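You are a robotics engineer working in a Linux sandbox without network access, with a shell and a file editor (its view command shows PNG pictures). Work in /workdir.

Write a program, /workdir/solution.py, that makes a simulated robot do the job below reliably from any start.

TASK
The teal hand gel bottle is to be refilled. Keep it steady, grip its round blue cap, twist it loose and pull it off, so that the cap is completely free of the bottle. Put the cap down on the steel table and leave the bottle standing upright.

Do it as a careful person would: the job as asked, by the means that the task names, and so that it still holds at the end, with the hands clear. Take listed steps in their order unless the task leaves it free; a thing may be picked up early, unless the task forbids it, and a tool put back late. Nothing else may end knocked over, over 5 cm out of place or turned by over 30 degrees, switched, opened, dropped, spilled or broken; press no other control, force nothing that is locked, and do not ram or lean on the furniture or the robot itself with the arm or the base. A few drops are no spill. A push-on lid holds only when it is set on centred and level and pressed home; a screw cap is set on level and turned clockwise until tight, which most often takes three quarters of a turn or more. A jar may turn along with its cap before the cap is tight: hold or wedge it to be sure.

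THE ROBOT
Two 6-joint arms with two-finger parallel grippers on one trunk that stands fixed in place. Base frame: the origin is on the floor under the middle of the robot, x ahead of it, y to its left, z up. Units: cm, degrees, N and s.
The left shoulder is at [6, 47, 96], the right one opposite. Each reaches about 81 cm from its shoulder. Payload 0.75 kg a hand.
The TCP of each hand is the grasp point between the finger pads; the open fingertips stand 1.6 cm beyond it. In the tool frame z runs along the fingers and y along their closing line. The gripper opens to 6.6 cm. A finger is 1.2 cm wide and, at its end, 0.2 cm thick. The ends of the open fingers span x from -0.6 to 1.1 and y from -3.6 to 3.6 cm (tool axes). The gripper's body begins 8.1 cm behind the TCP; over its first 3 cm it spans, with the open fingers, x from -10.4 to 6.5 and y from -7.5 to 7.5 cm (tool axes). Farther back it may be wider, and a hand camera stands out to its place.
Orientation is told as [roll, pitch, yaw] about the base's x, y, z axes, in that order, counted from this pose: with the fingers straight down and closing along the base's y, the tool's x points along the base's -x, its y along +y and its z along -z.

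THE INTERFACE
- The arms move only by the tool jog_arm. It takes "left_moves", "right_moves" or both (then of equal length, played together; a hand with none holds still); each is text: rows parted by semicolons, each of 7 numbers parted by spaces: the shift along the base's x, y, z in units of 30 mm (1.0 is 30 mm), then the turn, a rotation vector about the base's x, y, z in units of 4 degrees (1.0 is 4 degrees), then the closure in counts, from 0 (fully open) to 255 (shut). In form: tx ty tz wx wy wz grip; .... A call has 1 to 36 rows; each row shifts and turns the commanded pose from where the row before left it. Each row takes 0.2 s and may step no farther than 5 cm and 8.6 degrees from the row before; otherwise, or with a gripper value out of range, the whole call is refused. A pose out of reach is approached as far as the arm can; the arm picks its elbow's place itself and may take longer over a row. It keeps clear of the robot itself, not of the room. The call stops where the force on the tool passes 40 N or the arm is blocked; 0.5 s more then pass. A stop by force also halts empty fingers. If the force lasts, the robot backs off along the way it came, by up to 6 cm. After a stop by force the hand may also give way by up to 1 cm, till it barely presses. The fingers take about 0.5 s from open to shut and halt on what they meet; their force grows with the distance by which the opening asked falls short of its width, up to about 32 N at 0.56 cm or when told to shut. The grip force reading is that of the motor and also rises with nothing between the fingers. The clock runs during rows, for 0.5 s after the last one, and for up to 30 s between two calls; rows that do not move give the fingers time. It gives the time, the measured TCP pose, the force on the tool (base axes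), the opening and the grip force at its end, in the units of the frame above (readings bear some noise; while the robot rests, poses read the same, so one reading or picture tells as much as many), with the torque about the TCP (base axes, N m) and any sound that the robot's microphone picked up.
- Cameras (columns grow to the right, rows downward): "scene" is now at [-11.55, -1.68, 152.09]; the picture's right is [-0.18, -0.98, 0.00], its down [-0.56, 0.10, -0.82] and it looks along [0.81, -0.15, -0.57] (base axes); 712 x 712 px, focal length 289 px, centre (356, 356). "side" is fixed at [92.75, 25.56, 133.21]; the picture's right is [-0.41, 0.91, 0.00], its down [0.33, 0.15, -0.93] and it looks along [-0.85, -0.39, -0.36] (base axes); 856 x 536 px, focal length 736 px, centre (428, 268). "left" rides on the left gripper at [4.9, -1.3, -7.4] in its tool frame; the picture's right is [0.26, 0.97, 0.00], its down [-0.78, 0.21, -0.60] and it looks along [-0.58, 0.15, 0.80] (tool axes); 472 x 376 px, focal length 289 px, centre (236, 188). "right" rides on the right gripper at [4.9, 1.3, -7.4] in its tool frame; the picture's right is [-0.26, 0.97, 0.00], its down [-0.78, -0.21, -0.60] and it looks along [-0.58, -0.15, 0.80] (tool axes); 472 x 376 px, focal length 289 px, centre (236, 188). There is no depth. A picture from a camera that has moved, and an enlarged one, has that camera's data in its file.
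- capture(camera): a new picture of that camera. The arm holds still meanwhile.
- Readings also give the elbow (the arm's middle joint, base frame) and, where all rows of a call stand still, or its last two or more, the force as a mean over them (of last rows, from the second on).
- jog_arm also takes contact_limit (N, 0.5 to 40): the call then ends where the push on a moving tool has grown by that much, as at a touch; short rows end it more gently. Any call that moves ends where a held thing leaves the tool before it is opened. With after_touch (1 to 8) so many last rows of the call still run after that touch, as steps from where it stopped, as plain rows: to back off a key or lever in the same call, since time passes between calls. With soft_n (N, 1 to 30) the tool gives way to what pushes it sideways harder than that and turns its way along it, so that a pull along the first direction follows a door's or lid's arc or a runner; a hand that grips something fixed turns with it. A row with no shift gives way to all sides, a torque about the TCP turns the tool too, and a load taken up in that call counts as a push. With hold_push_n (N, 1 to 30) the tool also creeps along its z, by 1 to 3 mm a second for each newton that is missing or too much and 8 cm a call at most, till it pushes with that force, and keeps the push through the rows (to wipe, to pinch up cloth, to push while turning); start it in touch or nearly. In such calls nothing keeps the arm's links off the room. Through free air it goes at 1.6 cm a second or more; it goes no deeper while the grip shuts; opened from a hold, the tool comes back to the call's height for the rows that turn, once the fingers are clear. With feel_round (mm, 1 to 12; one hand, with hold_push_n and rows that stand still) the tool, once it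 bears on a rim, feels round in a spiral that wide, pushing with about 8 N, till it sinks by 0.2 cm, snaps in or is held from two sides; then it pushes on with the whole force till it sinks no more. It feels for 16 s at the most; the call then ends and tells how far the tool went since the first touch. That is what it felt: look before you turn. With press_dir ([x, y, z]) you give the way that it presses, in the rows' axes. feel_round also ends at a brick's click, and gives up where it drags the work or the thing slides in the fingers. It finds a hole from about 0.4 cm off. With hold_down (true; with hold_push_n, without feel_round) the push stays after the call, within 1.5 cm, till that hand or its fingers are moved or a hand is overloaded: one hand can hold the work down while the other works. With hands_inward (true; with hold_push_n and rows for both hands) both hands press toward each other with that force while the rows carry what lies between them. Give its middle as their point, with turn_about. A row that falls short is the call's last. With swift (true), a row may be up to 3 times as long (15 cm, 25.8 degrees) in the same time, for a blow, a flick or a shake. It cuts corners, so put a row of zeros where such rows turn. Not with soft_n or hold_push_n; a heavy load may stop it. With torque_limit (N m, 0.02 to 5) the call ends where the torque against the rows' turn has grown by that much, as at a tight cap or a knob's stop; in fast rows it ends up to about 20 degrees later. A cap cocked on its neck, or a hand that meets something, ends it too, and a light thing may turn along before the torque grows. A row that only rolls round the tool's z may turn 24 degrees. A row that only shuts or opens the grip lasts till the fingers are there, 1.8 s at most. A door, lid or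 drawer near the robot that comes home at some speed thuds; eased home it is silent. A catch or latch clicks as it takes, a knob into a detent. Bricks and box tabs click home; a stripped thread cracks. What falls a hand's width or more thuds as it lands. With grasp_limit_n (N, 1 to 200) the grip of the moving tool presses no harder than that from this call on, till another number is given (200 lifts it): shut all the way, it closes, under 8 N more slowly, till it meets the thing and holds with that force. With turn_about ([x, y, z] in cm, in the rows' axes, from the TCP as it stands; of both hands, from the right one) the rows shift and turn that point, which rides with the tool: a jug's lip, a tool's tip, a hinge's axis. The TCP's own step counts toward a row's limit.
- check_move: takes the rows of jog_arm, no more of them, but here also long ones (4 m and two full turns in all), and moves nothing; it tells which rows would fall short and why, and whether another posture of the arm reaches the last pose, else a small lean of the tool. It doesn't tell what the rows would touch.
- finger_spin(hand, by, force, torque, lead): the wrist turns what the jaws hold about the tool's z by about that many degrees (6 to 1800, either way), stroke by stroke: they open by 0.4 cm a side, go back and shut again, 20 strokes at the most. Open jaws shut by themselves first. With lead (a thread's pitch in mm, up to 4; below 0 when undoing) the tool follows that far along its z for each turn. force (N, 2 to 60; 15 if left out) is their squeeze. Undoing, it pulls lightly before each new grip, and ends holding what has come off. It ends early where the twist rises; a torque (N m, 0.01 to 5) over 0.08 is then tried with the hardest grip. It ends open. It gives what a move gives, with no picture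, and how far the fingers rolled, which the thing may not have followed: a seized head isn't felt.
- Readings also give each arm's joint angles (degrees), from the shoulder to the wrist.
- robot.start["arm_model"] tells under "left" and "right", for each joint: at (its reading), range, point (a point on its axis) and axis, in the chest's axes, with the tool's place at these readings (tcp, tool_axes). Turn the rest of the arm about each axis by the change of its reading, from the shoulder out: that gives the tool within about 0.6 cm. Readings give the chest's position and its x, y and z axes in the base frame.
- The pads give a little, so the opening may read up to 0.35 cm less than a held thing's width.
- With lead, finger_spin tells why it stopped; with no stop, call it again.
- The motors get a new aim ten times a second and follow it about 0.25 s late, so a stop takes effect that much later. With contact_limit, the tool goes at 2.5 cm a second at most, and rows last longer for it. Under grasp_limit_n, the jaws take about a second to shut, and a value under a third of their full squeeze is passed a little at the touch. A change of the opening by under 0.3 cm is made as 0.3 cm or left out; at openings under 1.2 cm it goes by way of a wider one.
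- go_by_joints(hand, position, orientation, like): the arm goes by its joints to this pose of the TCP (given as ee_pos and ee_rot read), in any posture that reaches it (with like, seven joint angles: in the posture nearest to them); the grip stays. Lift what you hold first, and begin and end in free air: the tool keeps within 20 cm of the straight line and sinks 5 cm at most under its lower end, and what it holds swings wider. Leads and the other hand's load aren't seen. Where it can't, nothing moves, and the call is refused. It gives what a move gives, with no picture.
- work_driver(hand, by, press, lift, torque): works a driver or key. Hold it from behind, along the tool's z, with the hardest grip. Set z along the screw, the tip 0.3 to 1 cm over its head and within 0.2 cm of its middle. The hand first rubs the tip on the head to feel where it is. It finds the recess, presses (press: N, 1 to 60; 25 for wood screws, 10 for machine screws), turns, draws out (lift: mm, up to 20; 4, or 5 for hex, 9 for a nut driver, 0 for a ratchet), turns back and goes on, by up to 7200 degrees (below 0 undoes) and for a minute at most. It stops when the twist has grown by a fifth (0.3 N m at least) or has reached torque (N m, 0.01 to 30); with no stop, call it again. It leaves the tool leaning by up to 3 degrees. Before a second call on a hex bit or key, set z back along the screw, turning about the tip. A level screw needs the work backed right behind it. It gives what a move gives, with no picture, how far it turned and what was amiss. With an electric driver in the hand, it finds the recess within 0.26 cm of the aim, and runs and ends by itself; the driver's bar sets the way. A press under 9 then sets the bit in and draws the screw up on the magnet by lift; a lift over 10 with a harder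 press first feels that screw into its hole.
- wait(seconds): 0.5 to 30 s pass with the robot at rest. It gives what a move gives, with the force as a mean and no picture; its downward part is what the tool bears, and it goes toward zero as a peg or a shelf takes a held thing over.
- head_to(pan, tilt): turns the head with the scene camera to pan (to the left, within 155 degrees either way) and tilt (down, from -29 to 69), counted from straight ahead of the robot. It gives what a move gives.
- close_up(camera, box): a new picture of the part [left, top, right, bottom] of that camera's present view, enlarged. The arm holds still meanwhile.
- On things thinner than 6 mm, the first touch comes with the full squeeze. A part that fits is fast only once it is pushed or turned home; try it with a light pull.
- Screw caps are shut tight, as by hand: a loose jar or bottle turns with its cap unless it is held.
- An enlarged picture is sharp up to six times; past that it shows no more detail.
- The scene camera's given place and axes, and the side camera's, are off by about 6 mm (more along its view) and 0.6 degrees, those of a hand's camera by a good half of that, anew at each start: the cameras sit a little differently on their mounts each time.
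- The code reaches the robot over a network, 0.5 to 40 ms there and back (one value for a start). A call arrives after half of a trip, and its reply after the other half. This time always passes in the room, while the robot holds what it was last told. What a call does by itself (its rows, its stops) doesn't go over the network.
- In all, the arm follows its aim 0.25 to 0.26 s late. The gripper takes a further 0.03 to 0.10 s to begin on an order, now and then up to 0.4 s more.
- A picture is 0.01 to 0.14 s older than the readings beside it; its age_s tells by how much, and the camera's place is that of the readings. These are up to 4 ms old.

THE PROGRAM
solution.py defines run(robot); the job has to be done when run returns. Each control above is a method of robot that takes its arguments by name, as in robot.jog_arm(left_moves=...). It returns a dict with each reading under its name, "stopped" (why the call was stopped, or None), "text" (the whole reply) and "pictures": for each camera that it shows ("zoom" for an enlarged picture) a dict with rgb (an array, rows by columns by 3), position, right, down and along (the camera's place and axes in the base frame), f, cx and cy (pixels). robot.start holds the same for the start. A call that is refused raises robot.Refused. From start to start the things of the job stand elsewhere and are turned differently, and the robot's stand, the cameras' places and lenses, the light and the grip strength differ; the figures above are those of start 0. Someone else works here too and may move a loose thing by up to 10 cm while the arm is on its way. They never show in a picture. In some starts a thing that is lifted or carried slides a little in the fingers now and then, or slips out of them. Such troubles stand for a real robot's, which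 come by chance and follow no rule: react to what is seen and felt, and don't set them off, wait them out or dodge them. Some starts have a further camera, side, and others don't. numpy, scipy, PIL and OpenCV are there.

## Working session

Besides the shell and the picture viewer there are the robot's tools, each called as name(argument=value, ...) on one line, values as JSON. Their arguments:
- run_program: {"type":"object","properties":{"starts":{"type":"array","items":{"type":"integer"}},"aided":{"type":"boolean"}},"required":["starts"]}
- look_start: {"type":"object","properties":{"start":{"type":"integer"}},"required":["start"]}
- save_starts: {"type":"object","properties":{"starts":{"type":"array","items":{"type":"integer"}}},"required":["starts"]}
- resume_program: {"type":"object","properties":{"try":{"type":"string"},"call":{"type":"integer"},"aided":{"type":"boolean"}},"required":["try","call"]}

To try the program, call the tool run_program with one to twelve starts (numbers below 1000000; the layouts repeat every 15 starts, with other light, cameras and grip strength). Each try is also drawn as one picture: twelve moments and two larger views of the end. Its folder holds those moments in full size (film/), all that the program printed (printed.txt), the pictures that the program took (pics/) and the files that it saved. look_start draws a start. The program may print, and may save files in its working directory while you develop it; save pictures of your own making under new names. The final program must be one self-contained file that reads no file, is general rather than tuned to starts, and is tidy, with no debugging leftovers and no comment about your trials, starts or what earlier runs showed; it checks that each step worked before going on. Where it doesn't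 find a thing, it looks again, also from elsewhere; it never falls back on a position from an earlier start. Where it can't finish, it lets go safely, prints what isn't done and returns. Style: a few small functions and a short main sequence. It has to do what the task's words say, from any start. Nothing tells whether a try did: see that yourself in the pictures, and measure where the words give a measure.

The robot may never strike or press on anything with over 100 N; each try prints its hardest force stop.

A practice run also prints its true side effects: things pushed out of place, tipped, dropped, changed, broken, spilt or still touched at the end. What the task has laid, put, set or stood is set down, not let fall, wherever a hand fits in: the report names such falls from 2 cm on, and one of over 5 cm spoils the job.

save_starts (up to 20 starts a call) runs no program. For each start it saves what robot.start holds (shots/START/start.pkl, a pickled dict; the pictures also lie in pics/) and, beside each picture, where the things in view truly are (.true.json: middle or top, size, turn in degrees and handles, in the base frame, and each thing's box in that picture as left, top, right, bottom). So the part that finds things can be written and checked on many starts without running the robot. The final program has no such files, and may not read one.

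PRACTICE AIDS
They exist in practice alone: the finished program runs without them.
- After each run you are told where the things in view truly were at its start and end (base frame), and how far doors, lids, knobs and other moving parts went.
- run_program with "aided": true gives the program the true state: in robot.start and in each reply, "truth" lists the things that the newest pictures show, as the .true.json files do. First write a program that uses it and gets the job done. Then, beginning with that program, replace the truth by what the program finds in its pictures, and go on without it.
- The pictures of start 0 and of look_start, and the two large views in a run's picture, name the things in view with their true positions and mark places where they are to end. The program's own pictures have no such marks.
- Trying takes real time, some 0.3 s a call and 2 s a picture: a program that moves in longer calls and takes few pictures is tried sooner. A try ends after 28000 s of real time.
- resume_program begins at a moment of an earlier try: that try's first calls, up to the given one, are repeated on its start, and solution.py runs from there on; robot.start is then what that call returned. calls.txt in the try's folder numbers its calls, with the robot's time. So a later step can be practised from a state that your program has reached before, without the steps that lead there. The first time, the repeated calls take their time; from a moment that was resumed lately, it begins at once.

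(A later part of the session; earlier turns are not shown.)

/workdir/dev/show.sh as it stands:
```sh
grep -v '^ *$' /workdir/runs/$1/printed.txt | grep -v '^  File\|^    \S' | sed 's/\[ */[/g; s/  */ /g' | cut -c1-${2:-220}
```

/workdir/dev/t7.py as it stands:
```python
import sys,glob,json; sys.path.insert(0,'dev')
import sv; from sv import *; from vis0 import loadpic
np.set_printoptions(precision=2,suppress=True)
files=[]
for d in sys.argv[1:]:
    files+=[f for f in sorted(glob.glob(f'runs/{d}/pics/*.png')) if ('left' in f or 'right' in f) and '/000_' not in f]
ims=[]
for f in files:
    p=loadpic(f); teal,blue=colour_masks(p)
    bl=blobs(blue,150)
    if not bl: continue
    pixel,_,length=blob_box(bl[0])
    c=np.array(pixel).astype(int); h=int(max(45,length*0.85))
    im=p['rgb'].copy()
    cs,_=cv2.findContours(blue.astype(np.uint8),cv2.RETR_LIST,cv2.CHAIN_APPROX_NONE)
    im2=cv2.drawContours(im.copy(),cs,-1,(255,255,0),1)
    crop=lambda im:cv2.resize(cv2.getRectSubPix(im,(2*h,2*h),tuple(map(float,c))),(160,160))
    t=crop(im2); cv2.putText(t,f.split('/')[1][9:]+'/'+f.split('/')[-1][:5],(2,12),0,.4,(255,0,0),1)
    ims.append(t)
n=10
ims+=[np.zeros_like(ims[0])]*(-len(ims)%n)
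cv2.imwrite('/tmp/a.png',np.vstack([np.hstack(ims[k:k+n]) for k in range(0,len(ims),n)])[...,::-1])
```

```bash
cd /workdir && bash dev/show.sh 016_start7 190 | grep -v 'move_to<grip_cap\|fit cap' | sed -n '10,75p'
```

```text
14 19s press<bear_down R [46.2 11.16 96.53] r[62 85 0] q[76 -21 -28 18] F[2 3 14] w6.60 o115.66 w6.60 F4 [46.1, 11.4, 95.8] 47 0 | 101.1 47
15 24s press<bear_down R [46.14 11.13 96.5 ] r[62 88 0] q[77 -18 -32 15] F[5 6 24] w6.40 o115.65 w6.60 F2 [46.0, 11.4, 95.8] 47 0 | 101.1 47
16 26s swing_to<reach_for L [39.86 18.47 111.39] r[-52 42 0] q[99 15 50 -23] F[-2 3 3] w6.60 o96.50 w6.40 F24 [46.0, 11.4, 95.8] 47 0 | 101.1 47
17 27s move_to<reach_for L [41.84 15.72 105.75] r[-52 42 0] q[102 16 40 -24] F[2 0 7] w6.60 o96.50 w6.40 F24 [46.0, 11.4, 95.8] 47 0 | 101.1 47
 SWEEP left d 53.0 tilt 42 [-50. 22.] holder 62.0
24 34s grip<grip_cap L [45.65 11.1 100.74] r[-92 42 -1] q[80 42 64 -77] F[-4 4 5] w2.84 o96.49 w6.38 F24 [46.0, 11.3, 95.8] 47 0 | 101.2 47
25 37s twist_off<work L [46.08 10.88 102.07] r[-21 45 0] q[93 -32 38 46] F[-1 4 4] w2.82 o96.54 w6.40 F25 [45.9, 11.4, 95.8] 47 1 | 101.3 117
26 40s press<comes_away L [45.54 11.41 102.07] r[-20 41 1] q[91 -29 43 44] F[-6 10 -12] w2.79 o96.54 w6.38 F23 [45.3, 11.8, 95.9] 48 1 | 101.3 118
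27 41s grip<twist_off L [45.57 11.39 102.16] r[-20 41 1] q[91 -29 44 44] F[-5 5 -6] w6.60 o96.50 w6.38 F24 [45.4, 11.7, 95.8] 48 0 | 101.2 118
36 51s grip<grip_cap L [45.06 11.55 101.12] r[-92 43 -2] q[80 43 66 -77] F[-2 -1 0] w2.86 o96.50 w6.38 F24 [45.4, 11.7, 95.8] 48 0 | 101.2 119
37 54s twist_off<work L [45.29 11.42 102.52] r[-21 44 -1] q[94 -31 39 47] F[-1 5 0] w2.86 o96.57 w6.36 F24 [45.3, 11.8, 95.9] 48 1 | 101.4 -168
38 56s press<comes_away L [44.83 11.82 102.55] r[-20 41 0] q[93 -29 43 45] F[-7 11 -15] w2.84 o96.58 w6.36 F24 [44.8, 12.2, 95.9] 49 2 | 101.4 -167
39 58s grip<twist_off L [44.96 11.78 102.79] r[-20 42 0] q[92 -29 43 45] F[0 1 -6] w6.60 o96.53 w6.34 F24 [44.9, 12.1, 95.8] 49 0 | 101.3 -167
44 64s grip<grip_cap L [44.68 11.64 100.78] r[-93 44 -2] q[83 45 64 -80] F[5 -2 8] w2.79 o96.53 w6.34 F24 [45.1, 11.9, 95.8] 48 0 | 101.3 -165
45 67s twist_off<work L [45.13 11.4 102.13] r[-22 47 -1] q[98 -35 35 50] F[0 4 6] w2.82 o96.57 w6.38 F22 [45.1, 12.0, 95.8] 48 0 | 101.4 -93
46 70s press<comes_away L [44.67 11.9 102.22] r[-20 43 -1] q[96 -31 40 48] F[-2 5 -14] w2.79 o96.61 w6.34 F24 [44.6, 12.3, 95.9] 49 2 | 101.5 -91
47 71s grip<twist_off L [44.65 12.03 102.22] r[-20 43 0] q[95 -31 40 47] F[-2 4 -7] w6.60 o96.55 w6.34 F25 [44.7, 12.2, 95.8] 49 0 | 101.4 -92
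52 77s grip<grip_cap L [44.42 11.92 100.92] r[-92 44 -1] q[84 45 63 -80] F[2 -1 7] w2.79 o96.53 w6.34 F25 [44.8, 12.1, 95.8] 49 0 | 101.4 -90
53 80s twist_off<work L [44.76 11.69 102.27] r[-21 46 -2] q[98 -34 35 50] F[1 1 4] w2.82 o96.58 w6.31 F24 [44.8, 12.2, 95.8] 49 0 | 101.5 -18
54 83s press<comes_away L [44.43 12.18 102.76] r[-20 43 0] q[95 -30 41 46] F[2 0 -10] w2.82 o96.68 w6.34 F25 [44.6, 12.4, 95.9] 48 3 | 102.0 -18
55 84s grip<twist_off L [44.4 12.29 102.7 ] r[-20 42 0] q[95 -30 42 46] F[3 -4 -4] w6.60 o96.63 w6.25 F26 [44.9, 12.2, 95.8] 48 0 | 101.4 -14
60 90s grip<grip_cap L [44.7 11.68 100.98] r[-92 44 -1] q[83 45 63 -79] F[-2 -1 4] w2.79 o96.64 w6.23 F24 [45.1, 12.1, 95.8] 48 0 | 101.5 -10
61 94s twist_off<work L [45.09 11.65 102.27] r[-21 46 -2] q[97 -33 36 50] F[1 3 6] w2.79 o96.68 w6.20 F26 [45.0, 12.1, 95.8] 48 1 | 101.5 61
62 96s press<comes_away L [44.69 12.11 102.6 ] r[-20 43 0] q[95 -30 41 46] F[1 1 -9] w2.79 o96.80 w6.16 F26 [44.7, 12.4, 95.9] 48 3 | 101.8 61
63 97s grip<twist_off L [44.62 12.25 102.57] r[-20 42 0] q[95 -30 42 46] F[-1 3 -7] w6.60 o96.71 w6.18 F26 [44.9, 12.2, 95.8] 48 1 | 101.5 60
68 104s grip<grip_cap L [44.68 11.8 101. ] r[-92 44 -1] q[84 45 63 -80] F[-1 -1 4] w2.82 o96.68 w6.18 F26 [45.1, 12.1, 95.8] 47 0 | 101.4 61
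69 107s twist_off<work L [45. 11.69 102.35] r[-21 46 -2] q[98 -34 35 50] F[1 2 5] w2.82 o96.75 w6.16 F25 [45.0, 12.2, 95.8] 48 1 | 101.6 132
70 110s press<comes_away L [44.71 12.14 103.05] r[-20 43 0] q[94 -30 42 46] F[4 -3 -9] w2.82 o96.88 w6.27 F26 [44.8, 12.4, 95.9] 48 3 | [44.6, 12.6, 102.3] 132 4
71 111s grip<twist_off L [44.69 12.19 103.05] r[-20 43 0] q[94 -30 42 46] F[4 -4 -4] w6.60 o96.84 w6.16 F26 [45.1, 12.2, 95.8] 47 0 | 101.5 135
76 117s grip<grip_cap L [44.79 11.73 101.06] r[-93 44 -2] q[83 45 64 -79] F[-1 0 8] w2.79 o96.83 w6.16 F24 [45.2, 12.1, 95.8] 47 0 | 101.5 138
77 120s twist_off<work L [45.5 11.72 102.33] r[-22 46 0] q[97 -34 35 48] F[6 2 5] w2.53 o96.96 w6.16 F25 [44.7, 12.5, 95.9] 49 3 | 101.6 140
78 123s press<comes_away L [45.05 12.23 102.83] r[-20 43 0] q[94 -30 42 46] F[5 1 -11] w2.51 o96.95 w6.20 F25 [44.2, 12.8, 95.9] 49 3 | [43.9, 13.0, 102.2] 141 2
79 125s grip<twist_off L [44.79 12.18 102.8 ] r[-20 42 0] q[94 -30 42 46] F[3 -1 -7] w6.58 o96.91 w6.12 F26 [44.6, 12.5, 95.8] 49 0 | 101.5 141
88 135s grip<grip_cap L [44.33 12.34 101.26] r[-92 43 -3] q[83 44 66 -78] F[7 -3 0] w2.86 o96.92 w6.12 F26 [44.7, 12.5, 95.8] 49 0 | 101.5 141
89 138s twist_off<work L [44.7 12.29 102.72] r[-22 45 0] q[97 -32 38 46] F[4 4 -1] w2.57 o97.05 w6.09 F24 [44.0, 13.0, 95.9] 50 3 | 101.6 143
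90 141s press<comes_away L [44.28 12.62 104.43] r[-20 42 0] q[93 -28 45 43] F[1 1 -10] w2.55 o96.99 w6.03 F25 [44.4, 12.7, 95.8] 50 0 | [43.2, 13.3, 103.3] 145 1
91 142s move_to<twist_off L [44.5 12.24 107.21] r[-20 42 0] q[88 -25 49 40] F[1 -2 -9] w2.55 o96.99 w6.03 F26 [44.4, 12.7, 95.8] 50 0 | [43.4, 12.9, 106.1] 144 1
92 143s let_go<withdraw R [44.45 12.22 97.01] r[64 89 -1] q[77 -19 -32 16] F[6 19 17] w6.03 o107.32 w2.55 F-9 [44.4, 12.7, 95.8] 50 0 | [43.4, 12.9, 106.2] 144 2
93 144s let_go<withdraw R [44.51 12.08 97.1 ] r[64 87 -1] q[77 -20 -30 17] F[7 19 13] w5.96 o107.39 w2.55 F-8 [44.5, 12.6, 95.8] 50 0 | [43.4, 12.9, 106.3] 145 2
94 146s let_go<withdraw R [44.6 11.78 97.25] r[64 86 0] q[78 -21 -28 18] F[8 16 10] w5.83 o107.44 w2.55 F-7 [44.6, 12.2, 95.8] 49 0 | [43.4, 12.9, 106.4] 145 2
95 147s let_go<withdraw R [44.66 11.67 97.37] r[64 84 0] q[78 -22 -26 19] F[5 14 5] w5.72 o107.51 w2.55 F-6 [44.6, 12.1, 95.8] 49 0 | [43.4, 12.9, 106.4] 145 2
96 148s grip<let_go R [45.16 11.14 96.73] r[63 83 0] q[78 -22 -25 20] F[1 6 5] w6.60 o107.55 w2.55 F-6 [45.1, 11.8, 95.8] 48 0 | [43.4, 12.9, 106.5] 145 2
97 149s move_to<withdraw R [45.18 11.05 96.68] r[63 81 1] q[78 -26 -21 23] F[-3 -1 -6] w6.60 o107.62 w2.55 F-6 [45.1, 11.6, 95.8] 48 0 | [43.5, 12.9, 106.5] 145 2
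98 151s move_to<withdraw R [45.62 10.93 98.53] r[62 79 1] q[76 -32 -18 30] F[-2 -1 -9] w6.60 o107.67 w2.55 F-3 [45.2, 11.6, 95.8] 48 0 | [43.5, 12.9, 106.6] 145 2
99 152s move_to<withdraw R [45.51 10.99 99.78] r[62 79 1] q[76 -34 -16 32] F[0 -2 -9] w6.60 o107.70 w2.55 F-4 [45.2, 11.6, 95.8] 48 0 | [43.5, 12.9, 106.6] 145 2
100 153s withdraw<work R [41. 3. 104.32] r[62 80 1] q[100 -29 -22 26] F[10 17 -4] w6.60 o107.76 w2.55 F-3 [45.2, 11.6, 95.8] 48 0 | [43.5, 12.9, 106.7] 145 2
101 154s withdraw<work R [41.02 2.82 111.22] r[62 80 1] q[94 -57 -13 56] F[1 0 -7] w6.60 o107.80 w2.55 F-2 [45.2, 11.6, 95.8] 48 0 | [43.5, 12.9, 106.7] 145 2
102 158s swing_to<withdraw R [27.88 -46.96 115.69] r[0 1 0] q[94 0 110 0] F[12 1 8] w6.60 o107.89 w2.55 F-2 [45.2, 11.6, 95.8] 48 0 | [43.5, 13.0, 106.8] 145 2
 SPOT [49.5 22. 91.96] d 50.0 room 16.5
103 159s move_to<put_cap_down L [49.66 21.6 107.42] r[-30 40 -1] q[92 1 45 0] F[9 -6 -2] w2.55 o115.66 w6.60 F7 [45.2, 11.6, 95.8] 48 0 | [48.8, 22.4, 106.8] 135 2
104 162s move_to<set_down L [49.54 22.16 96.61] r[-30 42 -1] q[109 3 22 -3] F[1 -2 7] w2.55 o115.64 w6.60 F7 [45.2, 11.6, 95.8] 48 0 | [48.9, 23.3, 95.9] 136 3
105 163s move_to<set_down L [49.74 22.05 94.82] r[-30 42 -1] q[110 3 19 -3] F[3 1 7] w2.55 o115.63 w6.60 F6 [45.2, 11.6, 95.8] 48 0 | [49.2, 23.2, 94.1] 136 3
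106 168s press<set_down L [49.45 22.14 91.73] r[-30 43 -1] q[114 4 12 -4] F[-4 2 8] w2.55 o115.62 w6.60 F4 [45.2, 11.6, 95.8] 48 0 | [49.0, 23.5, 91.0] 137 4
107 169s grip<set_down L [48.83 21.02 91.9 ] r[-31 43 -1] q[114 6 12 -5] F[-7 -5 11] w6.42 o115.62 w6.60 F2 [45.2, 11.6, 95.8] 48 0 | [49.0, 23.4, 90.8] 136 0
108 171s move_to<withdraw L [48.82 22.26 92.05] r[-30 39 -1] q[112 4 17 -4] F[0 0 -11] w6.56 o115.62 w6.60 F2 [45.2, 11.6, 95.8] 48 0 | [49.0, 23.4, 90.8] 136 0
109 172s move_to<withdraw L [49.16 21.14 94.83] r[-30 39 -1] q[108 0 23 1] F[1 1 -11] w6.56 o115.62 w6.60 F3 [45.2, 11.6, 95.8] 48 0 | [49.0, 23.4, 90.8] 136 0
110 174s withdraw<clear_hands L [44.71 23.71 103.8 ] r[-30 40 -1] q[110 0 35 2] F[13 -7 0] w6.56 o115.62 w6.60 F1 [45.2, 11.6, 95.8] 48 0 | [49.0, 23.4, 90.8] 136 0
111 175s withdraw<clear_hands L [44.6 23.72 111.59] r[-30 40 -1] q[96 0 51 2] F[2 -1 -8] w6.56 o115.63 w6.60 F1 [45.2, 11.6, 95.8] 48 0 | [49.0, 23.4, 90.8] 136 0
112 177s swing_to<withdraw L [27.86 46.97 115.28] r[0 2 0] q[95 0 110 0] F[4 -2 -6] w6.56 o115.63 w6.60 F3 [45.2, 11.6, 95.8] 48 0 | [49.0, 23.4, 90.8] 136 0
 fit body [45.47 10.81 102.08] 0.93
 fit body [44.95 10.59 102.26] 0.78
Done: the cap lies on the table and the open bottle stands upright.
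```

```bash
cd /workdir && bash dev/show.sh 016_start1 200 | sed -n '22,75p'; echo;  bash dev/show.sh 016_start2 200 | sed -n '20,62p'
```

```text
 SWEEP left d 63.0 tilt 54 [-36. 36.] holder 78.0
23 34s move_to<grip_cap L [48.48 -0.07 102.43] r[-83 54 0] q[64 49 51 -67] F[-19 12 -3] w6.59 o98.42 w6.54 F21 [48.5, -0.8, 95.8] 95 0 | 101.1 95
 fit cap [49.23 -0.66 102.1 ] [0.57, 0.49, 0.5]
25 35s move_to<grip_cap L [49.38 -0.8 102.11] r[-83 54 0] q[60 48 52 -66] F[-20 15 -5] w6.59 o98.42 w6.54 F22 [48.5, -0.8, 95.8] 95 0 | 101.1 95
26 37s grip<grip_cap L [49.06 -1.03 102.11] r[-84 54 -1] q[60 48 52 -66] F[-20 13 0] w2.63 o98.42 w6.54 F22 [48.5, -0.8, 95.8] 95 0 | 101.2 95
27 40s twist_off<work L [50.26 0.3 101.25] r[-10 53 2] q[60 -48 53 65] F[-11 28 0] w2.60 o98.41 w6.51 F22 [48.5, -0.8, 95.8] 95 0 | 101.2 166
28 43s press<comes_away L [50.07 0.33 101.23] r[-9 51 2] q[57 -46 56 63] F[-12 31 -15] w2.60 o98.40 w6.41 F22 [48.4, -0.8, 95.8] 96 0 | 101.2 167
29 43s grip<twist_off L [50.04 0.29 101.25] r[-9 51 2] q[57 -46 56 63] F[3 -5 1] w3.60 o98.42 w6.43 F-0 [48.4, -0.8, 95.8] 96 0 | 101.2 167 STOP stopped in row 1 (left hand): the force on the tool pas
30 44s grip<twist_off L [50.04 0.29 101.24] r[-10 51 2] q[57 -46 56 63] F[4 -10 3] w6.59 o98.42 w6.43 F1 [48.4, -0.8, 95.8] 96 0 | 101.2 167
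31 49s press<bear_down R [48.42 -1.91 98.28] r[77 89 -4] q[93 -58 -54 38] F[6 5 15] w6.61 o101.19 w6.59 F2 [48.4, -0.8, 95.8] 95 0 | 101.2 166
32 54s press<bear_down R [48.39 -2. 98.19] r[77 91 -4] q[93 -56 -56 35] F[4 3 22] w6.43 o101.16 w6.59 F1 [48.3, -0.8, 95.8] 95 0 | 101.2 166
33 58s move_to<grip_cap L [49.17 -0.77 104.34] r[-83 55 -2] q[56 47 55 -62] F[-20 14 -6] w6.59 o98.19 w6.45 F21 [48.3, -0.9, 95.8] 95 0 | 101.2 166
 fit cap [48.82 -0.9 102.24] [0.61, 0.61, 0.54]
35 59s move_to<grip_cap L [49.11 -0.9 102.93] r[-84 55 -1] q[59 49 53 -65] F[5 -2 6] w6.59 o98.18 w6.43 F24 [48.3, -0.9, 95.8] 95 0 | 101.2 166
36 60s move_to<grip_cap L [48.81 -1.06 101.86] r[-84 55 -1] q[61 50 52 -66] F[7 -3 7] w6.59 o98.18 w6.43 F22 [48.3, -0.9, 95.8] 95 0 | 101.2 166
37 61s move_to<grip_cap L [48.78 -1. 101.75] r[-84 54 -2] q[61 49 52 -66] F[-14 11 -5] w6.59 o98.18 w6.43 F23 [48.3, -0.9, 95.8] 95 0 | 101.2 166
38 62s move_to<grip_cap L [48.84 -1.03 102.28] r[-83 54 -2] q[60 49 52 -65] F[-19 14 -5] w6.59 o98.18 w6.43 F23 [48.3, -0.9, 95.8] 95 0 | 101.2 166
39 63s grip<grip_cap L [48.84 -1.04 102.29] r[-84 54 -2] q[60 49 52 -65] F[-10 9 1] w2.60 o98.19 w6.48 F25 [48.3, -0.9, 95.8] 95 0 | 101.2 166
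40 66s twist_off<work L [49.85 0.33 101.46] r[-10 54 0] q[62 -48 52 67] F[-8 26 -3] w2.59 o98.21 w6.43 F22 [48.2, -0.9, 95.8] 95 1 | 101.3 -123
41 68s press<comes_away L [49.67 0.4 101.42] r[-9 52 0] q[60 -46 55 66] F[-10 29 -14] w2.59 o98.22 w6.43 F22 [48.0, -0.7, 95.8] 96 1 | 101.3 -123
42 70s grip<twist_off L [48.6 -0.96 102.3 ] r[-12 53 1] q[58 -47 55 64] F[2 -1 -5] w6.59 o98.21 w6.52 F23 [48.1, -0.7, 95.8] 95 0 | 101.3 -123
43 73s move_to<grip_cap L [48.75 -0.84 106.07] r[-84 56 -3] q[55 48 57 -60] F[-20 15 -6] w6.59 o98.20 w6.50 F23 [48.1, -0.8, 95.8] 95 0 | 101.3 -123
44 74s move_to<grip_cap L [48.92 -1.1 104.48] r[-84 56 -2] q[57 49 55 -63] F[4 -3 7] w6.59 o98.18 w6.43 F23 [48.1, -0.8, 95.8] 95 0 | 101.3 -123
 fit cap [48.57 -0.68 102.45] [0.62, 0.61, 0.57]
46 75s move_to<grip_cap L [48.59 -0.82 101.62] r[-84 56 -3] q[62 52 52 -68] F[9 -7 6] w6.59 o98.19 w6.50 F24 [48.1, -0.8, 95.8] 95 0 | 101.3 -123
47 76s move_to<grip_cap L [48.49 -0.75 101.51] r[-84 55 -4] q[62 52 53 -67] F[-12 8 -7] w6.59 o98.19 w6.51 F24 [48.1, -0.8, 95.8] 95 0 | 101.3 -123
48 77s move_to<grip_cap L [48.68 -0.84 102.58] r[-84 55 -3] q[60 50 54 -65] F[-13 8 -6] w6.59 o98.18 w6.50 F24 [48.1, -0.8, 95.8] 95 0 | 101.3 -123
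49 78s grip<grip_cap L [48.69 -0.79 102.63] r[-84 55 -3] q[60 50 54 -65] F[-4 2 0] w2.60 o98.19 w6.51 F21 [48.1, -0.8, 95.8] 95 0 | 101.3 -123
50 81s twist_off<work L [49.58 0.42 101.73] r[-10 54 -1] q[63 -49 51 69] F[-9 28 -7] w2.59 o98.17 w6.45 F22 [48.0, -0.8, 95.8] 96 1 | 101.4 -52
51 84s press<comes_away L [49.49 0.46 101.74] r[-9 53 -1] q[61 -47 53 67] F[-10 30 -14] w2.59 o98.18 w6.45 F22 [48.0, -0.7, 95.8] 96 1 | 101.4 -52
52 85s grip<twist_off L [48.65 -0.68 102.37] r[-12 54 0] q[61 -48 53 66] F[0 0 -6] w6.59 o98.14 w6.45 F23 [48.0, -0.7, 95.8] 95 0 | 101.4 -48
53 88s move_to<grip_cap L [48.42 -0.71 106.69] r[-84 56 -3] q[55 48 57 -60] F[-21 14 -6] w6.59 o98.14 w6.52 F24 [48.0, -0.8, 95.8] 95 0 | 101.4 -48
54 89s move_to<grip_cap L [48.53 -0.92 104.73] r[-85 56 -2] q[58 50 55 -64] F[4 -2 6] w6.59 o98.14 w6.52 F24 [48.0, -0.8, 95.8] 95 0 | 101.4 -48
 fit cap [48.56 -0.76 102.42] [0.57, 0.52, 0.54]
56 90s move_to<grip_cap L [48.5 -0.9 102.34] r[-85 56 -2] q[62 52 52 -68] F[4 -3 7] w6.59 o98.13 w6.47 F24 [48.0, -0.8, 95.8] 95 0 | 101.4 -48
57 92s grip<grip_cap L [48.61 -0.83 102.3 ] r[-84 56 -2] q[62 53 52 -68] F[0 -1 4] w2.60 o98.13 w6.50 F20 [48.0, -0.8, 95.8] 95 0 | 101.4 -47
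58 95s twist_off<work L [49.64 0.42 101.7 ] r[-11 56 -1] q[66 -52 48 72] F[-6 24 -3] w2.58 o98.12 w6.45 F23 [48.0, -0.8, 95.8] 95 0 | 101.7 23
59 98s press<comes_away L [48.48 -0.57 103.37] r[-12 55 0] q[61 -49 53 66] F[-2 6 -8] w2.58 o98.12 w6.52 F21 [48.0, -0.8, 95.8] 95 0 | [46.8, -1.7, 103.5] 22 2
60 99s move_to<twist_off L [48.61 -0.85 110.46] r[-12 56 -1] q[48 -43 60 56] F[-12 21 -9] w2.58 o98.12 w6.55 F23 [48.0, -0.8, 95.8] 95 0 | [47.0, -1.8, 110.6] 23 2
61 99s move_to<twist_off L [48.59 -0.92 108.64] r[-12 56 -1] q[51 -44 58 59] F[6 -13 8] w2.58 o98.12 w6.55 F24 [48.0, -0.8, 95.8] 95 0 | [47.0, -1.9, 108.8] 23 2
62 100s let_go<withdraw R [48.15 -1.95 98.15] r[77 91 -4] q[93 -56 -56 36] F[7 8 13] w6.52 o108.56 w2.58 F6 [48.0, -0.8, 95.8] 95 0 | [47.0, -1.9, 108.7] 23 2
63 102s let_go<withdraw R [48.11 -1.97 98.19] r[78 89 -4] q[93 -58 -55 37] F[11 10 8] w6.57 o108.53 w2.58 F6 [48.0, -0.9, 95.8] 96 0 | [47.0, -1.9, 108.7] 23 2
64 103s let_go<withdraw R [48.02 -2.02 98.25] r[78 88 -4] q[93 -60 -53 39] F[8 7 2] w6.59 o108.51 w2.58 F5 [48.0, -1.0, 95.8] 96 0 | [47.0, -1.9, 108.7] 23 2
65 104s grip<let_go R [48. -2.03 98.24] r[78 87 -4] q[93 -60 -53 39] F[4 5 2] w6.61 o108.51 w2.58 F5 [47.9, -1.0, 95.8] 96 0 | [47.0, -1.9, 108.7] 23 2
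66 106s move_to<withdraw R [47.95 -2.22 98.43] r[78 85 -1] q[93 -63 -51 45] F[2 2 -9] w6.61 o108.49 w2.58 F3 [47.9, -1.3, 95.9] 96 3 | [47.0, -1.9, 108.6] 23 2
67 107s move_to<withdraw R [48.01 -2.06 101.11] r[78 85 -1] q[92 -66 -49 50] F[-1 -2 -9] w6.59 o108.48 w2.58 F3 [47.6, -1.1, 95.8] 97 0 | [47.0, -1.9, 108.6] 23 2
68 108s move_to<withdraw R [48.14 -2.02 102.01] r[78 87 -5] q[92 -63 -50 44] F[7 4 -4] w6.59 o108.47 w2.58 F2 [47.6, -1.1, 95.8] 97 0 | [47.0, -1.9, 108.6] 23 2
69 110s withdraw<work R [46.16 -11.21 104.01] r[78 88 -5] q[108 -68 -60 43] F[14 8 -5] w6.59 o108.46 w2.58 F4 [47.6, -1.1, 95.8] 97 0 | [47.0, -1.9, 108.6] 23 2
70 111s withdraw<work R [46.18 -11.32 111.49] r[78 88 -4] q[102 -76 -56 59] F[-2 0 -8] w6.59 o108.43 w2.58 F2 [47.6, -1.1, 95.8] 97 0 | [47.0, -1.9, 108.6] 23 2
71 115s swing_to<withdraw R [27.68 -47. 115.28] r[0 2 0] q[95 0 110 0] F[1 0 -9] w6.59 o108.42 w2.58 F1 [47.6, -1.1, 95.8] 97 0 | [47.0, -1.9, 108.6] 23 2
 SPOT [40.5 8.5 91.41] d 52.0 room 12.2
72 117s move_to<put_cap_down L [40.94 8.06 106.68] r[-48 40 -1] q[88 1 45 0] F[12 -14 3] w2.58 o115.40 w6.59 F-7 [47.6, -1.1, 95.8] 97 0 | [40.0, 7.9, 106.7] -11 15
73 119s move_to<set_down L [40.29 8.88 95.98] r[-48 41 -1] q[106 2 22 -2] F[2 -1 7] w2.58 o115.45 w6.59 F-5 [47.6, -1.1, 95.8] 97 0 | [39.1, 8.5, 96.0] -12 14
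74 120s move_to<set_down L [40.69 8.42 94.11] r[-48 41 -1] q[106 2 20 -2] F[2 0 7] w2.58 o115.47 w6.59 F-5 [47.6, -1.1, 95.8] 97 0 | [39.5, 8.0, 94.1] -12 14

 SWEEP left d 54.0 tilt 44 [-50. 50.] holder 85.0
21 32s move_to<grip_cap L [40.14 5.68 102.48] r[-100 44 0] q[78 43 65 -76] F[-15 10 -4] w6.60 o97.65 w6.42 F23 [41.1, 5.4, 95.8] 165 0 | 101.1 165
22 33s move_to<grip_cap L [40.53 5.71 103.06] r[-100 44 0] q[77 43 66 -76] F[-16 10 -4] w6.60 o97.65 w6.42 F22 [41.1, 5.4, 95.8] 165 0 | 101.1 165
 fit cap [41.24 5.48 101.3 ] [0.92, 0.94, 0.93]
24 34s move_to<grip_cap L [41.09 5.44 101.31] r[-100 43 -1] q[76 43 65 -77] F[-14 10 -2] w6.60 o97.65 w6.42 F22 [41.1, 5.4, 95.8] 165 0 | 101.1 165
25 36s grip<grip_cap L [41.16 5.36 101.24] r[-101 44 -1] q[76 43 66 -77] F[-2 3 3] w2.81 o97.65 w6.40 F22 [41.1, 5.4, 95.8] 165 0 | 101.1 165
26 40s twist_off<work L [41.53 5.38 102.06] r[-1 45 1] q[76 -44 64 75] F[-6 13 0] w2.81 o97.65 w6.40 F22 [41.1, 5.4, 95.8] 165 0 | 101.3 -96
27 42s press<comes_away L [41.24 5.59 102.1 ] r[0 43 1] q[75 -42 67 74] F[-4 16 -14] w2.81 o97.70 w6.40 F23 [40.9, 5.5, 95.8] 165 1 | 101.3 -94
28 43s grip<twist_off L [41.21 5.51 102.46] r[0 43 2] q[74 -42 67 74] F[-5 9 -6] w6.60 o97.65 w6.40 F23 [41.0, 5.5, 95.8] 165 0 | 101.3 -94
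29 47s move_to<grip_cap L [41.01 5.38 103.77] r[-100 44 -2] q[73 43 69 -73] F[-15 10 -5] w6.60 o97.65 w6.40 F22 [41.0, 5.5, 95.8] 165 0 | 101.3 -94
30 48s move_to<grip_cap L [41.2 5.33 103.48] r[-100 44 -2] q[73 43 69 -74] F[0 1 5] w6.60 o97.65 w6.40 F22 [41.0, 5.5, 95.8] 165 0 | 101.3 -94
 fit cap [41.14 5.54 101.36] [0.94, 0.95, 0.95]
32 50s move_to<grip_cap L [41.33 5.29 101.35] r[-100 44 -2] q[75 44 66 -77] F[2 -2 6] w6.60 o97.65 w6.40 F22 [41.0, 5.5, 95.8] 165 0 | 101.3 -94
33 51s grip<grip_cap L [41.09 5.17 101.19] r[-101 45 -2] q[76 45 66 -77] F[-2 -1 6] w2.79 o97.66 w6.39 F23 [41.1, 5.4, 95.8] 165 0 | 101.3 -91
34 55s twist_off<work L [41.6 5.48 102.01] r[-1 46 -1] q[79 -46 61 78] F[-2 12 2] w2.79 o97.67 w6.39 F23 [41.1, 5.4, 95.8] 165 0 | 101.4 8
35 58s press<comes_away L [41.32 5.73 102.08] r[0 44 0] q[77 -43 65 76] F[-5 17 -14] w2.77 o97.69 w6.39 F23 [40.8, 5.6, 95.8] 165 1 | 101.4 10
36 59s grip<twist_off L [41.2 5.57 102.19] r[0 44 0] q[77 -43 65 76] F[-2 9 -6] w6.58 o97.67 w6.39 F23 [40.8, 5.6, 95.8] 165 0 | 101.4 10
37 63s move_to<grip_cap L [40.75 5.43 104.02] r[-100 44 -2] q[73 43 69 -73] F[-15 10 -6] w6.58 o97.67 w6.39 F23 [40.8, 5.6, 95.8] 165 0 | 101.4 10
38 64s move_to<grip_cap L [41.05 5.3 103.35] r[-100 44 -2] q[73 43 68 -75] F[-5 3 1] w6.58 o97.67 w6.39 F22 [40.8, 5.6, 95.8] 165 0 | 101.4 10
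 fit cap [41.02 5.65 101.5 ] [0.95, 0.95, 0.95]
40 65s move_to<grip_cap L [41.14 5.48 101.64] r[-101 45 -2] q[76 44 66 -77] F[2 -2 6] w6.58 o97.67 w6.39 F22 [40.8, 5.6, 95.8] 165 0 | 101.4 10
41 66s grip<grip_cap L [41.01 5.41 101.61] r[-101 45 -2] q[76 45 66 -77] F[0 2 8] w2.83 o97.68 w6.39 F23 [40.9, 5.5, 95.8] 165 0 | 101.4 11
42 70s twist_off<work L [41.39 5.48 102.41] r[-1 46 -2] q[79 -45 61 78] F[-5 12 4] w2.83 o97.68 w6.38 F24 [40.9, 5.5, 95.8] 165 0 | 101.5 111
43 73s press<comes_away L [41.15 5.82 103.54] r[0 44 0] q[76 -42 66 74] F[-2 7 -8] w2.83 o97.69 w6.38 F25 [40.9, 5.5, 95.8] 165 0 | [40.7, 5.8, 102.6] 111 3
44 74s grip<twist_off L [41.09 5.77 103.68] r[0 44 0] q[75 -42 66 74] F[-3 8 -7] w6.60 o97.69 w6.38 F24 [40.9, 5.5, 95.8] 165 0 | 101.8 110
45 78s move_to<grip_cap L [40.74 5.56 104.3 ] r[-100 44 -2] q[73 43 69 -73] F[-16 10 -6] w6.60 o97.69 w6.38 F24 [40.9, 5.5, 95.8] 165 0 | 101.8 110
46 79s move_to<grip_cap L [40.98 5.41 103.49] r[-100 45 -2] q[74 44 68 -75] F[3 -2 7] w6.60 o97.69 w6.38 F23 [40.9, 5.5, 95.8] 165 0 | 101.8 110
 fit cap None [0.43, 0.45, 0.36, 0.0, 0.0, 0.0]
 fit cap [40.83 5.7 101.9 ] [0.51, 0.48, 0.41]
49 80s move_to<grip_cap L [40.82 5.5 101.98] r[-100 45 -2] q[76 45 66 -77] F[3 -1 6] w6.60 o97.69 w6.38 F23 [40.9, 5.5, 95.8] 165 0 | 101.8 110
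50 81s grip<grip_cap L [40.73 5.43 101.93] r[-100 45 -2] q[76 45 66 -77] F[5 -2 12] w3.08 o97.68 w6.38 F23 [41.0, 5.5, 95.8] 165 0 | 101.8 110
51 85s twist_off<work L [41.2 5.5 102.62] r[-1 46 -2] q[80 -45 61 78] F[0 9 3] w3.06 o97.73 w6.38 F23 [40.8, 5.6, 95.9] 165 2 | 101.9 -154
52 88s press<comes_away L [40.66 5.8 103.91] r[0 44 0] q[76 -43 67 75] F[-1 6 -8] w3.06 o97.68 w6.38 F24 [40.8, 5.5, 95.8] 165 0 | [40.0, 5.8, 103.2] -154 20
53 89s move_to<twist_off L [40.91 5.47 108.63] r[0 44 0] q[66 -40 73 68] F[-4 10 -8] w3.06 o97.68 w6.36 F24 [40.9, 5.5, 95.8] 165 0 | [40.3, 5.5, 107.9] -155 20
54 90s let_go<withdraw R [42.83 4.51 97.72] r[85 86 -1] q[88 -63 -50 46] F[3 6 15] w6.38 o108.77 w3.06 F-8 [40.8, 5.5, 95.8] 165 0 | [40.3, 5.5, 108.0] -155 20
55 92s let_go<withdraw R [42.74 4.43 97.8 ] r[86 84 -1] q[88 -65 -49 48] F[7 7 8] w6.38 o108.81 w3.06 F-6 [40.8, 5.4, 95.8] 165 0 | [40.4, 5.5, 108.1] -155 20
56 93s let_go<withdraw R [42.65 4.28 97.94] r[86 83 0] q[88 -67 -48 51] F[6 6 4] w6.24 o108.88 w3.06 F-6 [40.7, 5.2, 95.8] 165 0 | [40.4, 5.5, 108.1] -155 20
57 94s grip<let_go R [42.63 4.18 97.71] r[85 83 0] q[89 -67 -48 50] F[3 4 4] w6.61 o108.91 w3.06 F-5 [40.6, 5.2, 95.8] 165 0 | [40.4, 5.5, 108.2] -155 20
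58 96s move_to<withdraw R [42.47 4.03 97.94] r[86 80 2] q[88 -71 -46 56] F[1 0 -6] w6.60 o108.93 w3.06 F-4 [40.4, 5.0, 95.8] 166 0 | [40.4, 5.5, 108.2] -154 20
59 97s move_to<withdraw R [42.82 4.38 100.09] r[86 79 2] q[86 -76 -45 62] F[1 -1 -8] w6.60 o108.95 w3.06 F-4 [40.4, 5.0, 95.8] 166 0 | [40.4, 5.5, 108.2] -154 20
60 99s withdraw<work R [42.38 -4.99 104.04] r[85 80 1] q[101 -79 -53 61] F[13 11 -4] w6.60 o108.97 w3.06 F-4 [40.4, 5.0, 95.8] 166 0 | [40.4, 5.5, 108.2] -154 20
61 100s withdraw<work R [42.41 -4.95 111.47] r[86 80 2] q[93 -90 -52 78] F[2 0 -7] w6.60 o109.00 w3.06 F-3 [40.4, 5.0, 95.8] 166 0 | [40.4, 5.5, 108.3] -154 19
62 104s swing_to<withdraw R [27.85 -47. 115.66] r[0 1 0] q[94 0 110 0] F[11 1 8] w6.60 o109.04 w3.06 F-3 [40.4, 5.0, 95.8] 166 0 | [40.4, 5.5, 108.3] -154 19
```

```bash
cd /workdir && bash dev/show.sh 016_start9 330 | sed -n '20,68p'; python3 dev/t7.py 016_start1 016_start2 016_start9 016_start7
```

```text
 SWEEP left d 58.0 tilt 49 [-50. 45.] holder 81.0
21 33s move_to<grip_cap L [45.67 5.16 102.32] r[-96 49 -1] q[69 48 65 -77] F[-19 11 -6] w6.61 o97.60 w6.38 F21 [46.7, 4.3, 95.8] -143 0 | 101.1 -143
22 33s move_to<grip_cap L [45.87 4.99 103.16] r[-97 49 -1] q[66 48 67 -76] F[-21 12 -6] w6.61 o97.60 w6.38 F22 [46.7, 4.3, 95.8] -143 0 | 101.1 -143
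 fit cap [46.71 4.71 101.82] [0.92, 0.92, 0.89]
24 35s move_to<grip_cap L [46.58 4.63 101.74] r[-97 49 -1] q[65 48 67 -77] F[-20 13 -3] w6.61 o97.60 w6.38 F22 [46.7, 4.3, 95.8] -143 0 | 101.1 -143
25 36s grip<grip_cap L [46.73 4.64 101.78] r[-96 49 -1] q[65 48 66 -77] F[-17 11 0] w2.81 o97.61 w6.38 F21 [46.7, 4.4, 95.8] -143 0 | 101.2 -143
26 39s twist_off<work L [47.14 5.02 101.61] r[-1 49 1] q[70 -47 60 73] F[-7 21 0] w2.81 o97.62 w6.38 F21 [46.7, 4.3, 95.8] -143 0 | 101.3 -52
27 42s press<comes_away L [46.79 5.18 101.62] r[0 47 2] q[68 -45 64 72] F[-12 25 -15] w2.81 o97.63 w6.38 F21 [46.4, 4.6, 95.8] -143 1 | 101.3 -52
28 43s grip<twist_off L [46.68 4.61 102.59] r[-1 48 2] q[66 -46 64 70] F[-2 6 -7] w6.61 o97.60 w6.38 F22 [46.4, 4.5, 95.8] -143 0 | 101.3 -52
29 47s move_to<grip_cap L [46.53 4.78 105.12] r[-96 50 -3] q[60 48 72 -72] F[-21 12 -7] w6.61 o97.60 w6.38 F21 [46.4, 4.5, 95.8] -143 0 | 101.3 -52
30 48s move_to<grip_cap L [46.83 4.61 104.09] r[-97 51 -2] q[61 49 70 -74] F[6 -3 7] w6.61 o97.60 w6.38 F22 [46.4, 4.5, 95.8] -143 0 | 101.3 -52
 fit cap [46.35 4.96 102.07] [0.81, 0.78, 0.8]
32 49s move_to<grip_cap L [46.47 4.72 101.36] r[-97 51 -3] q[66 50 67 -77] F[11 -5 6] w6.61 o97.60 w6.38 F22 [46.4, 4.5, 95.8] -143 0 | 101.3 -52
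33 50s move_to<grip_cap L [46.39 4.74 101.24] r[-96 50 -3] q[66 50 67 -77] F[9 -5 0] w6.61 o97.60 w6.38 F22 [46.4, 4.5, 95.8] -143 0 | 101.3 -52
34 51s move_to<grip_cap L [46.16 4.83 101.28] r[-97 50 -4] q[66 50 68 -76] F[-8 4 -8] w6.61 o97.60 w6.38 F21 [46.4, 4.5, 95.8] -143 0 | 101.3 -52
35 52s move_to<grip_cap L [46.54 4.77 101.84] r[-96 49 -1] q[66 48 66 -78] F[12 -8 -2] w6.61 o97.60 w6.38 F22 [46.4, 4.5, 95.8] -143 0 | 101.3 -52
36 53s move_to<grip_cap L [46.4 4.81 102.16] r[-97 50 0] q[66 48 66 -78] F[23 -15 2] w6.61 o97.60 w6.38 F22 [46.4, 4.5, 95.8] -143 0 | 101.3 -52
37 54s grip<grip_cap L [46.45 4.81 102.16] r[-96 50 0] q[67 48 65 -78] F[16 -10 -1] w2.84 o97.60 w6.38 F22 [46.4, 4.5, 95.8] -143 0 | 101.3 -52
38 58s twist_off<work L [46.23 5.43 102.09] r[0 48 3] q[69 -47 64 72] F[-8 24 -9] w2.84 o97.67 w6.38 F22 [45.9, 4.9, 95.9] -142 1 | 101.4 42
39 61s press<comes_away L [46.12 5.44 102.1 ] r[0 48 3] q[69 -47 65 72] F[-8 24 -17] w2.84 o97.70 w6.38 F22 [45.8, 4.9, 95.9] -142 1 | 101.4 42
40 62s grip<twist_off L [45.92 4.95 103.05] r[-1 49 4] q[68 -48 66 70] F[-3 7 -8] w6.61 o97.60 w6.38 F22 [45.9, 4.8, 95.8] -142 0 | 101.4 45
41 66s move_to<grip_cap L [46.24 4.91 105.34] r[-97 51 -3] q[61 49 72 -72] F[-22 12 -7] w6.61 o97.60 w6.38 F23 [45.9, 4.8, 95.8] -142 0 | 101.4 45
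42 66s move_to<grip_cap L [46.52 4.76 104.38] r[-97 51 -2] q[62 49 70 -74] F[5 -3 7] w6.61 o97.60 w6.38 F22 [45.9, 4.8, 95.8] -142 0 | 101.4 45
43 67s move_to<grip_cap L [46.41 4.83 103.3 ] r[-97 51 -3] q[64 50 69 -76] F[8 -5 7] w6.61 o97.60 w6.38 F22 [45.9, 4.8, 95.8] -142 0 | 101.4 45
 fit cap [45.97 5.14 102.11] [0.78, 0.78, 0.72]
45 68s move_to<grip_cap L [46.02 5.08 101.19] r[-97 51 -3] q[68 51 67 -78] F[15 -8 4] w6.61 o97.60 w6.38 F22 [45.9, 4.8, 95.8] -142 0 | 101.4 45
46 69s move_to<grip_cap L [45.86 4.98 101.33] r[-96 51 -4] q[68 51 67 -77] F[-9 6 -8] w6.61 o97.60 w6.38 F22 [45.9, 4.8, 95.8] -142 0 | 101.4 45
47 70s move_to<grip_cap L [46.17 4.83 101.86] r[-97 50 0] q[68 49 65 -78] F[22 -14 2] w6.61 o97.60 w6.38 F22 [45.9, 4.8, 95.8] -142 0 | 101.4 45
48 71s move_to<grip_cap L [46. 4.96 102.11] r[-97 50 0] q[68 49 65 -78] F[22 -14 2] w6.61 o97.60 w6.38 F23 [45.9, 4.8, 95.8] -142 0 | 101.4 45
49 72s grip<grip_cap L [45.97 4.97 102.15] r[-96 49 0] q[68 49 65 -78] F[18 -11 0] w2.84 o97.60 w6.38 F22 [45.9, 4.8, 95.8] -142 0 | 101.4 45
50 76s twist_off<work L [45.5 5.09 103.78] r[-13 50 2] q[78 -46 52 64] F[6 -11 5] w0.00 o97.62 w6.44 F22 [45.8, 4.9, 95.8] -142 0 | 101.4 120 STOP stopped in row 15 (left hand): the held thing left the tool; the commanded pose is now the measured one
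51 79s press<comes_away L [45.32 5.39 105.71] r[-13 48 4] q[74 -42 56 59] F[-1 0 -10] w0.00 o97.61 w6.41 F22 [45.8, 4.9, 95.8] -142 0 | 101.4 120
52 80s grip<twist_off L [45.32 5.37 105.93] r[-13 49 4] q[74 -42 56 59] F[-2 4 -8] w6.58 o97.61 w6.41 F23 [45.8, 4.9, 95.8] -142 0 | 101.4 120
53 83s move_to<grip_cap L [45.79 5.21 105.6 ] r[-96 51 -3] q[63 49 70 -72] F[-20 12 -6] w6.58 o97.61 w6.41 F21 [45.8, 4.9, 95.8] -142 0 | 101.4 120
54 84s move_to<grip_cap L [46.12 5. 104.41] r[-96 51 -2] q[64 50 69 -75] F[4 -2 7] w6.58 o97.61 w6.38 F23 [45.8, 4.9, 95.8] -142 0 | 101.4 120
 fit cap [45.79 5.24 102.23] [0.82, 0.83, 0.78]
56 86s move_to<grip_cap L [45.84 5.14 101.95] r[-96 51 -3] q[69 51 66 -78] F[7 -3 7] w6.58 o97.61 w6.38 F22 [45.8, 4.9, 95.8] -142 0 | 101.4 120
57 87s grip<grip_cap L [45.92 5.1 101.95] r[-96 51 -2] q[69 51 66 -78] F[11 -5 9] w2.81 o97.61 w6.38 F21 [45.8, 4.9, 95.8] -142 0 | 101.4 120
58 91s twist_off<work L [46.18 5.69 101.77] r[-1 51 -1] q[77 -51 57 80] F[-4 17 0] w2.81 o97.64 w6.38 F23 [45.7, 4.9, 95.8] -142 1 | 101.5 -147
59 94s press<comes_away L [45.53 5.34 103.36] r[-1 50 0] q[73 -48 61 75] F[-2 4 -9] w2.81 o97.64 w6.32 F22 [45.8, 4.9, 95.8] -142 0 | [45.0, 4.7, 103.2] -147 1
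60 95s move_to<twist_off L [45.78 4.9 109.15] r[-1 50 0] q[62 -45 68 66] F[-6 10 -10] w2.81 o97.64 w6.32 F23 [45.8, 4.9, 95.8] -142 0 | [45.3, 4.3, 109.0] -147 1
61 96s let_go<withdraw R [46.14 4.41 97.67] r[82 85 -1] q[83 -64 -48 48] F[-4 1 15] w6.32 o109.29 w2.81 F-9 [45.8, 4.8, 95.8] -142 0 | [45.4, 4.4, 109.1] -147 1
62 98s let_go<withdraw R [46.1 4.32 97.77] r[82 84 -1] q[83 -66 -47 50] F[6 10 9] w6.26 o109.34 w2.81 F-8 [45.7, 4.7, 95.8] -142 0 | [45.4, 4.4, 109.2] -147 1
63 99s let_go<withdraw R [46.11 4.16 98.04] r[82 83 0] q[83 -68 -46 53] F[4 6 6] w6.00 o109.42 w2.81 F-6 [45.7, 4.6, 95.8] -142 0 | [45.4, 4.3, 109.3] -147 1
64 101s let_go<withdraw R [46.06 3.99 98.58] r[82 82 1] q[83 -70 -45 56] F[-3 1 0] w5.48 o109.48 w2.81 F-5 [45.7, 4.4, 95.8] -142 0 | [45.4, 4.4, 109.3] -147 1
65 102s grip<let_go R [46.39 3.74 98.42] r[81 81 1] q[83 -70 -44 56] F[4 5 3] w6.58 o109.50 w2.81 F-4 [45.7, 4.4, 95.8] -142 0 | [45.4, 4.3, 109.4] -147 1
66 103s move_to<withdraw R [46.4 3.62 98.77] r[82 80 2] q[82 -74 -44 62] F[-1 -1 -8] w6.58 o109.54 w2.81 F-4 [45.7, 4.4, 95.8] -142 0 | [45.4, 4.4, 109.4] -147 1
67 105s move_to<withdraw R [46.72 3.77 101.38] r[81 79 2] q[80 -79 -42 67] F[0 -2 -8] w6.58 o109.58 w2.81 F-3 [45.7, 4.4, 95.8] -142 0 | [45.4, 4.4, 109.4] -147 1
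68 106s withdraw<work R [45.61 -5.29 105.51] r[81 80 2] q[96 -80 -50 66] F[14 11 -2] w6.58 o109.62 w2.81 F-3 [45.7, 4.4, 95.8] -142 0 | [45.5, 4.4, 109.5] -147 1
```

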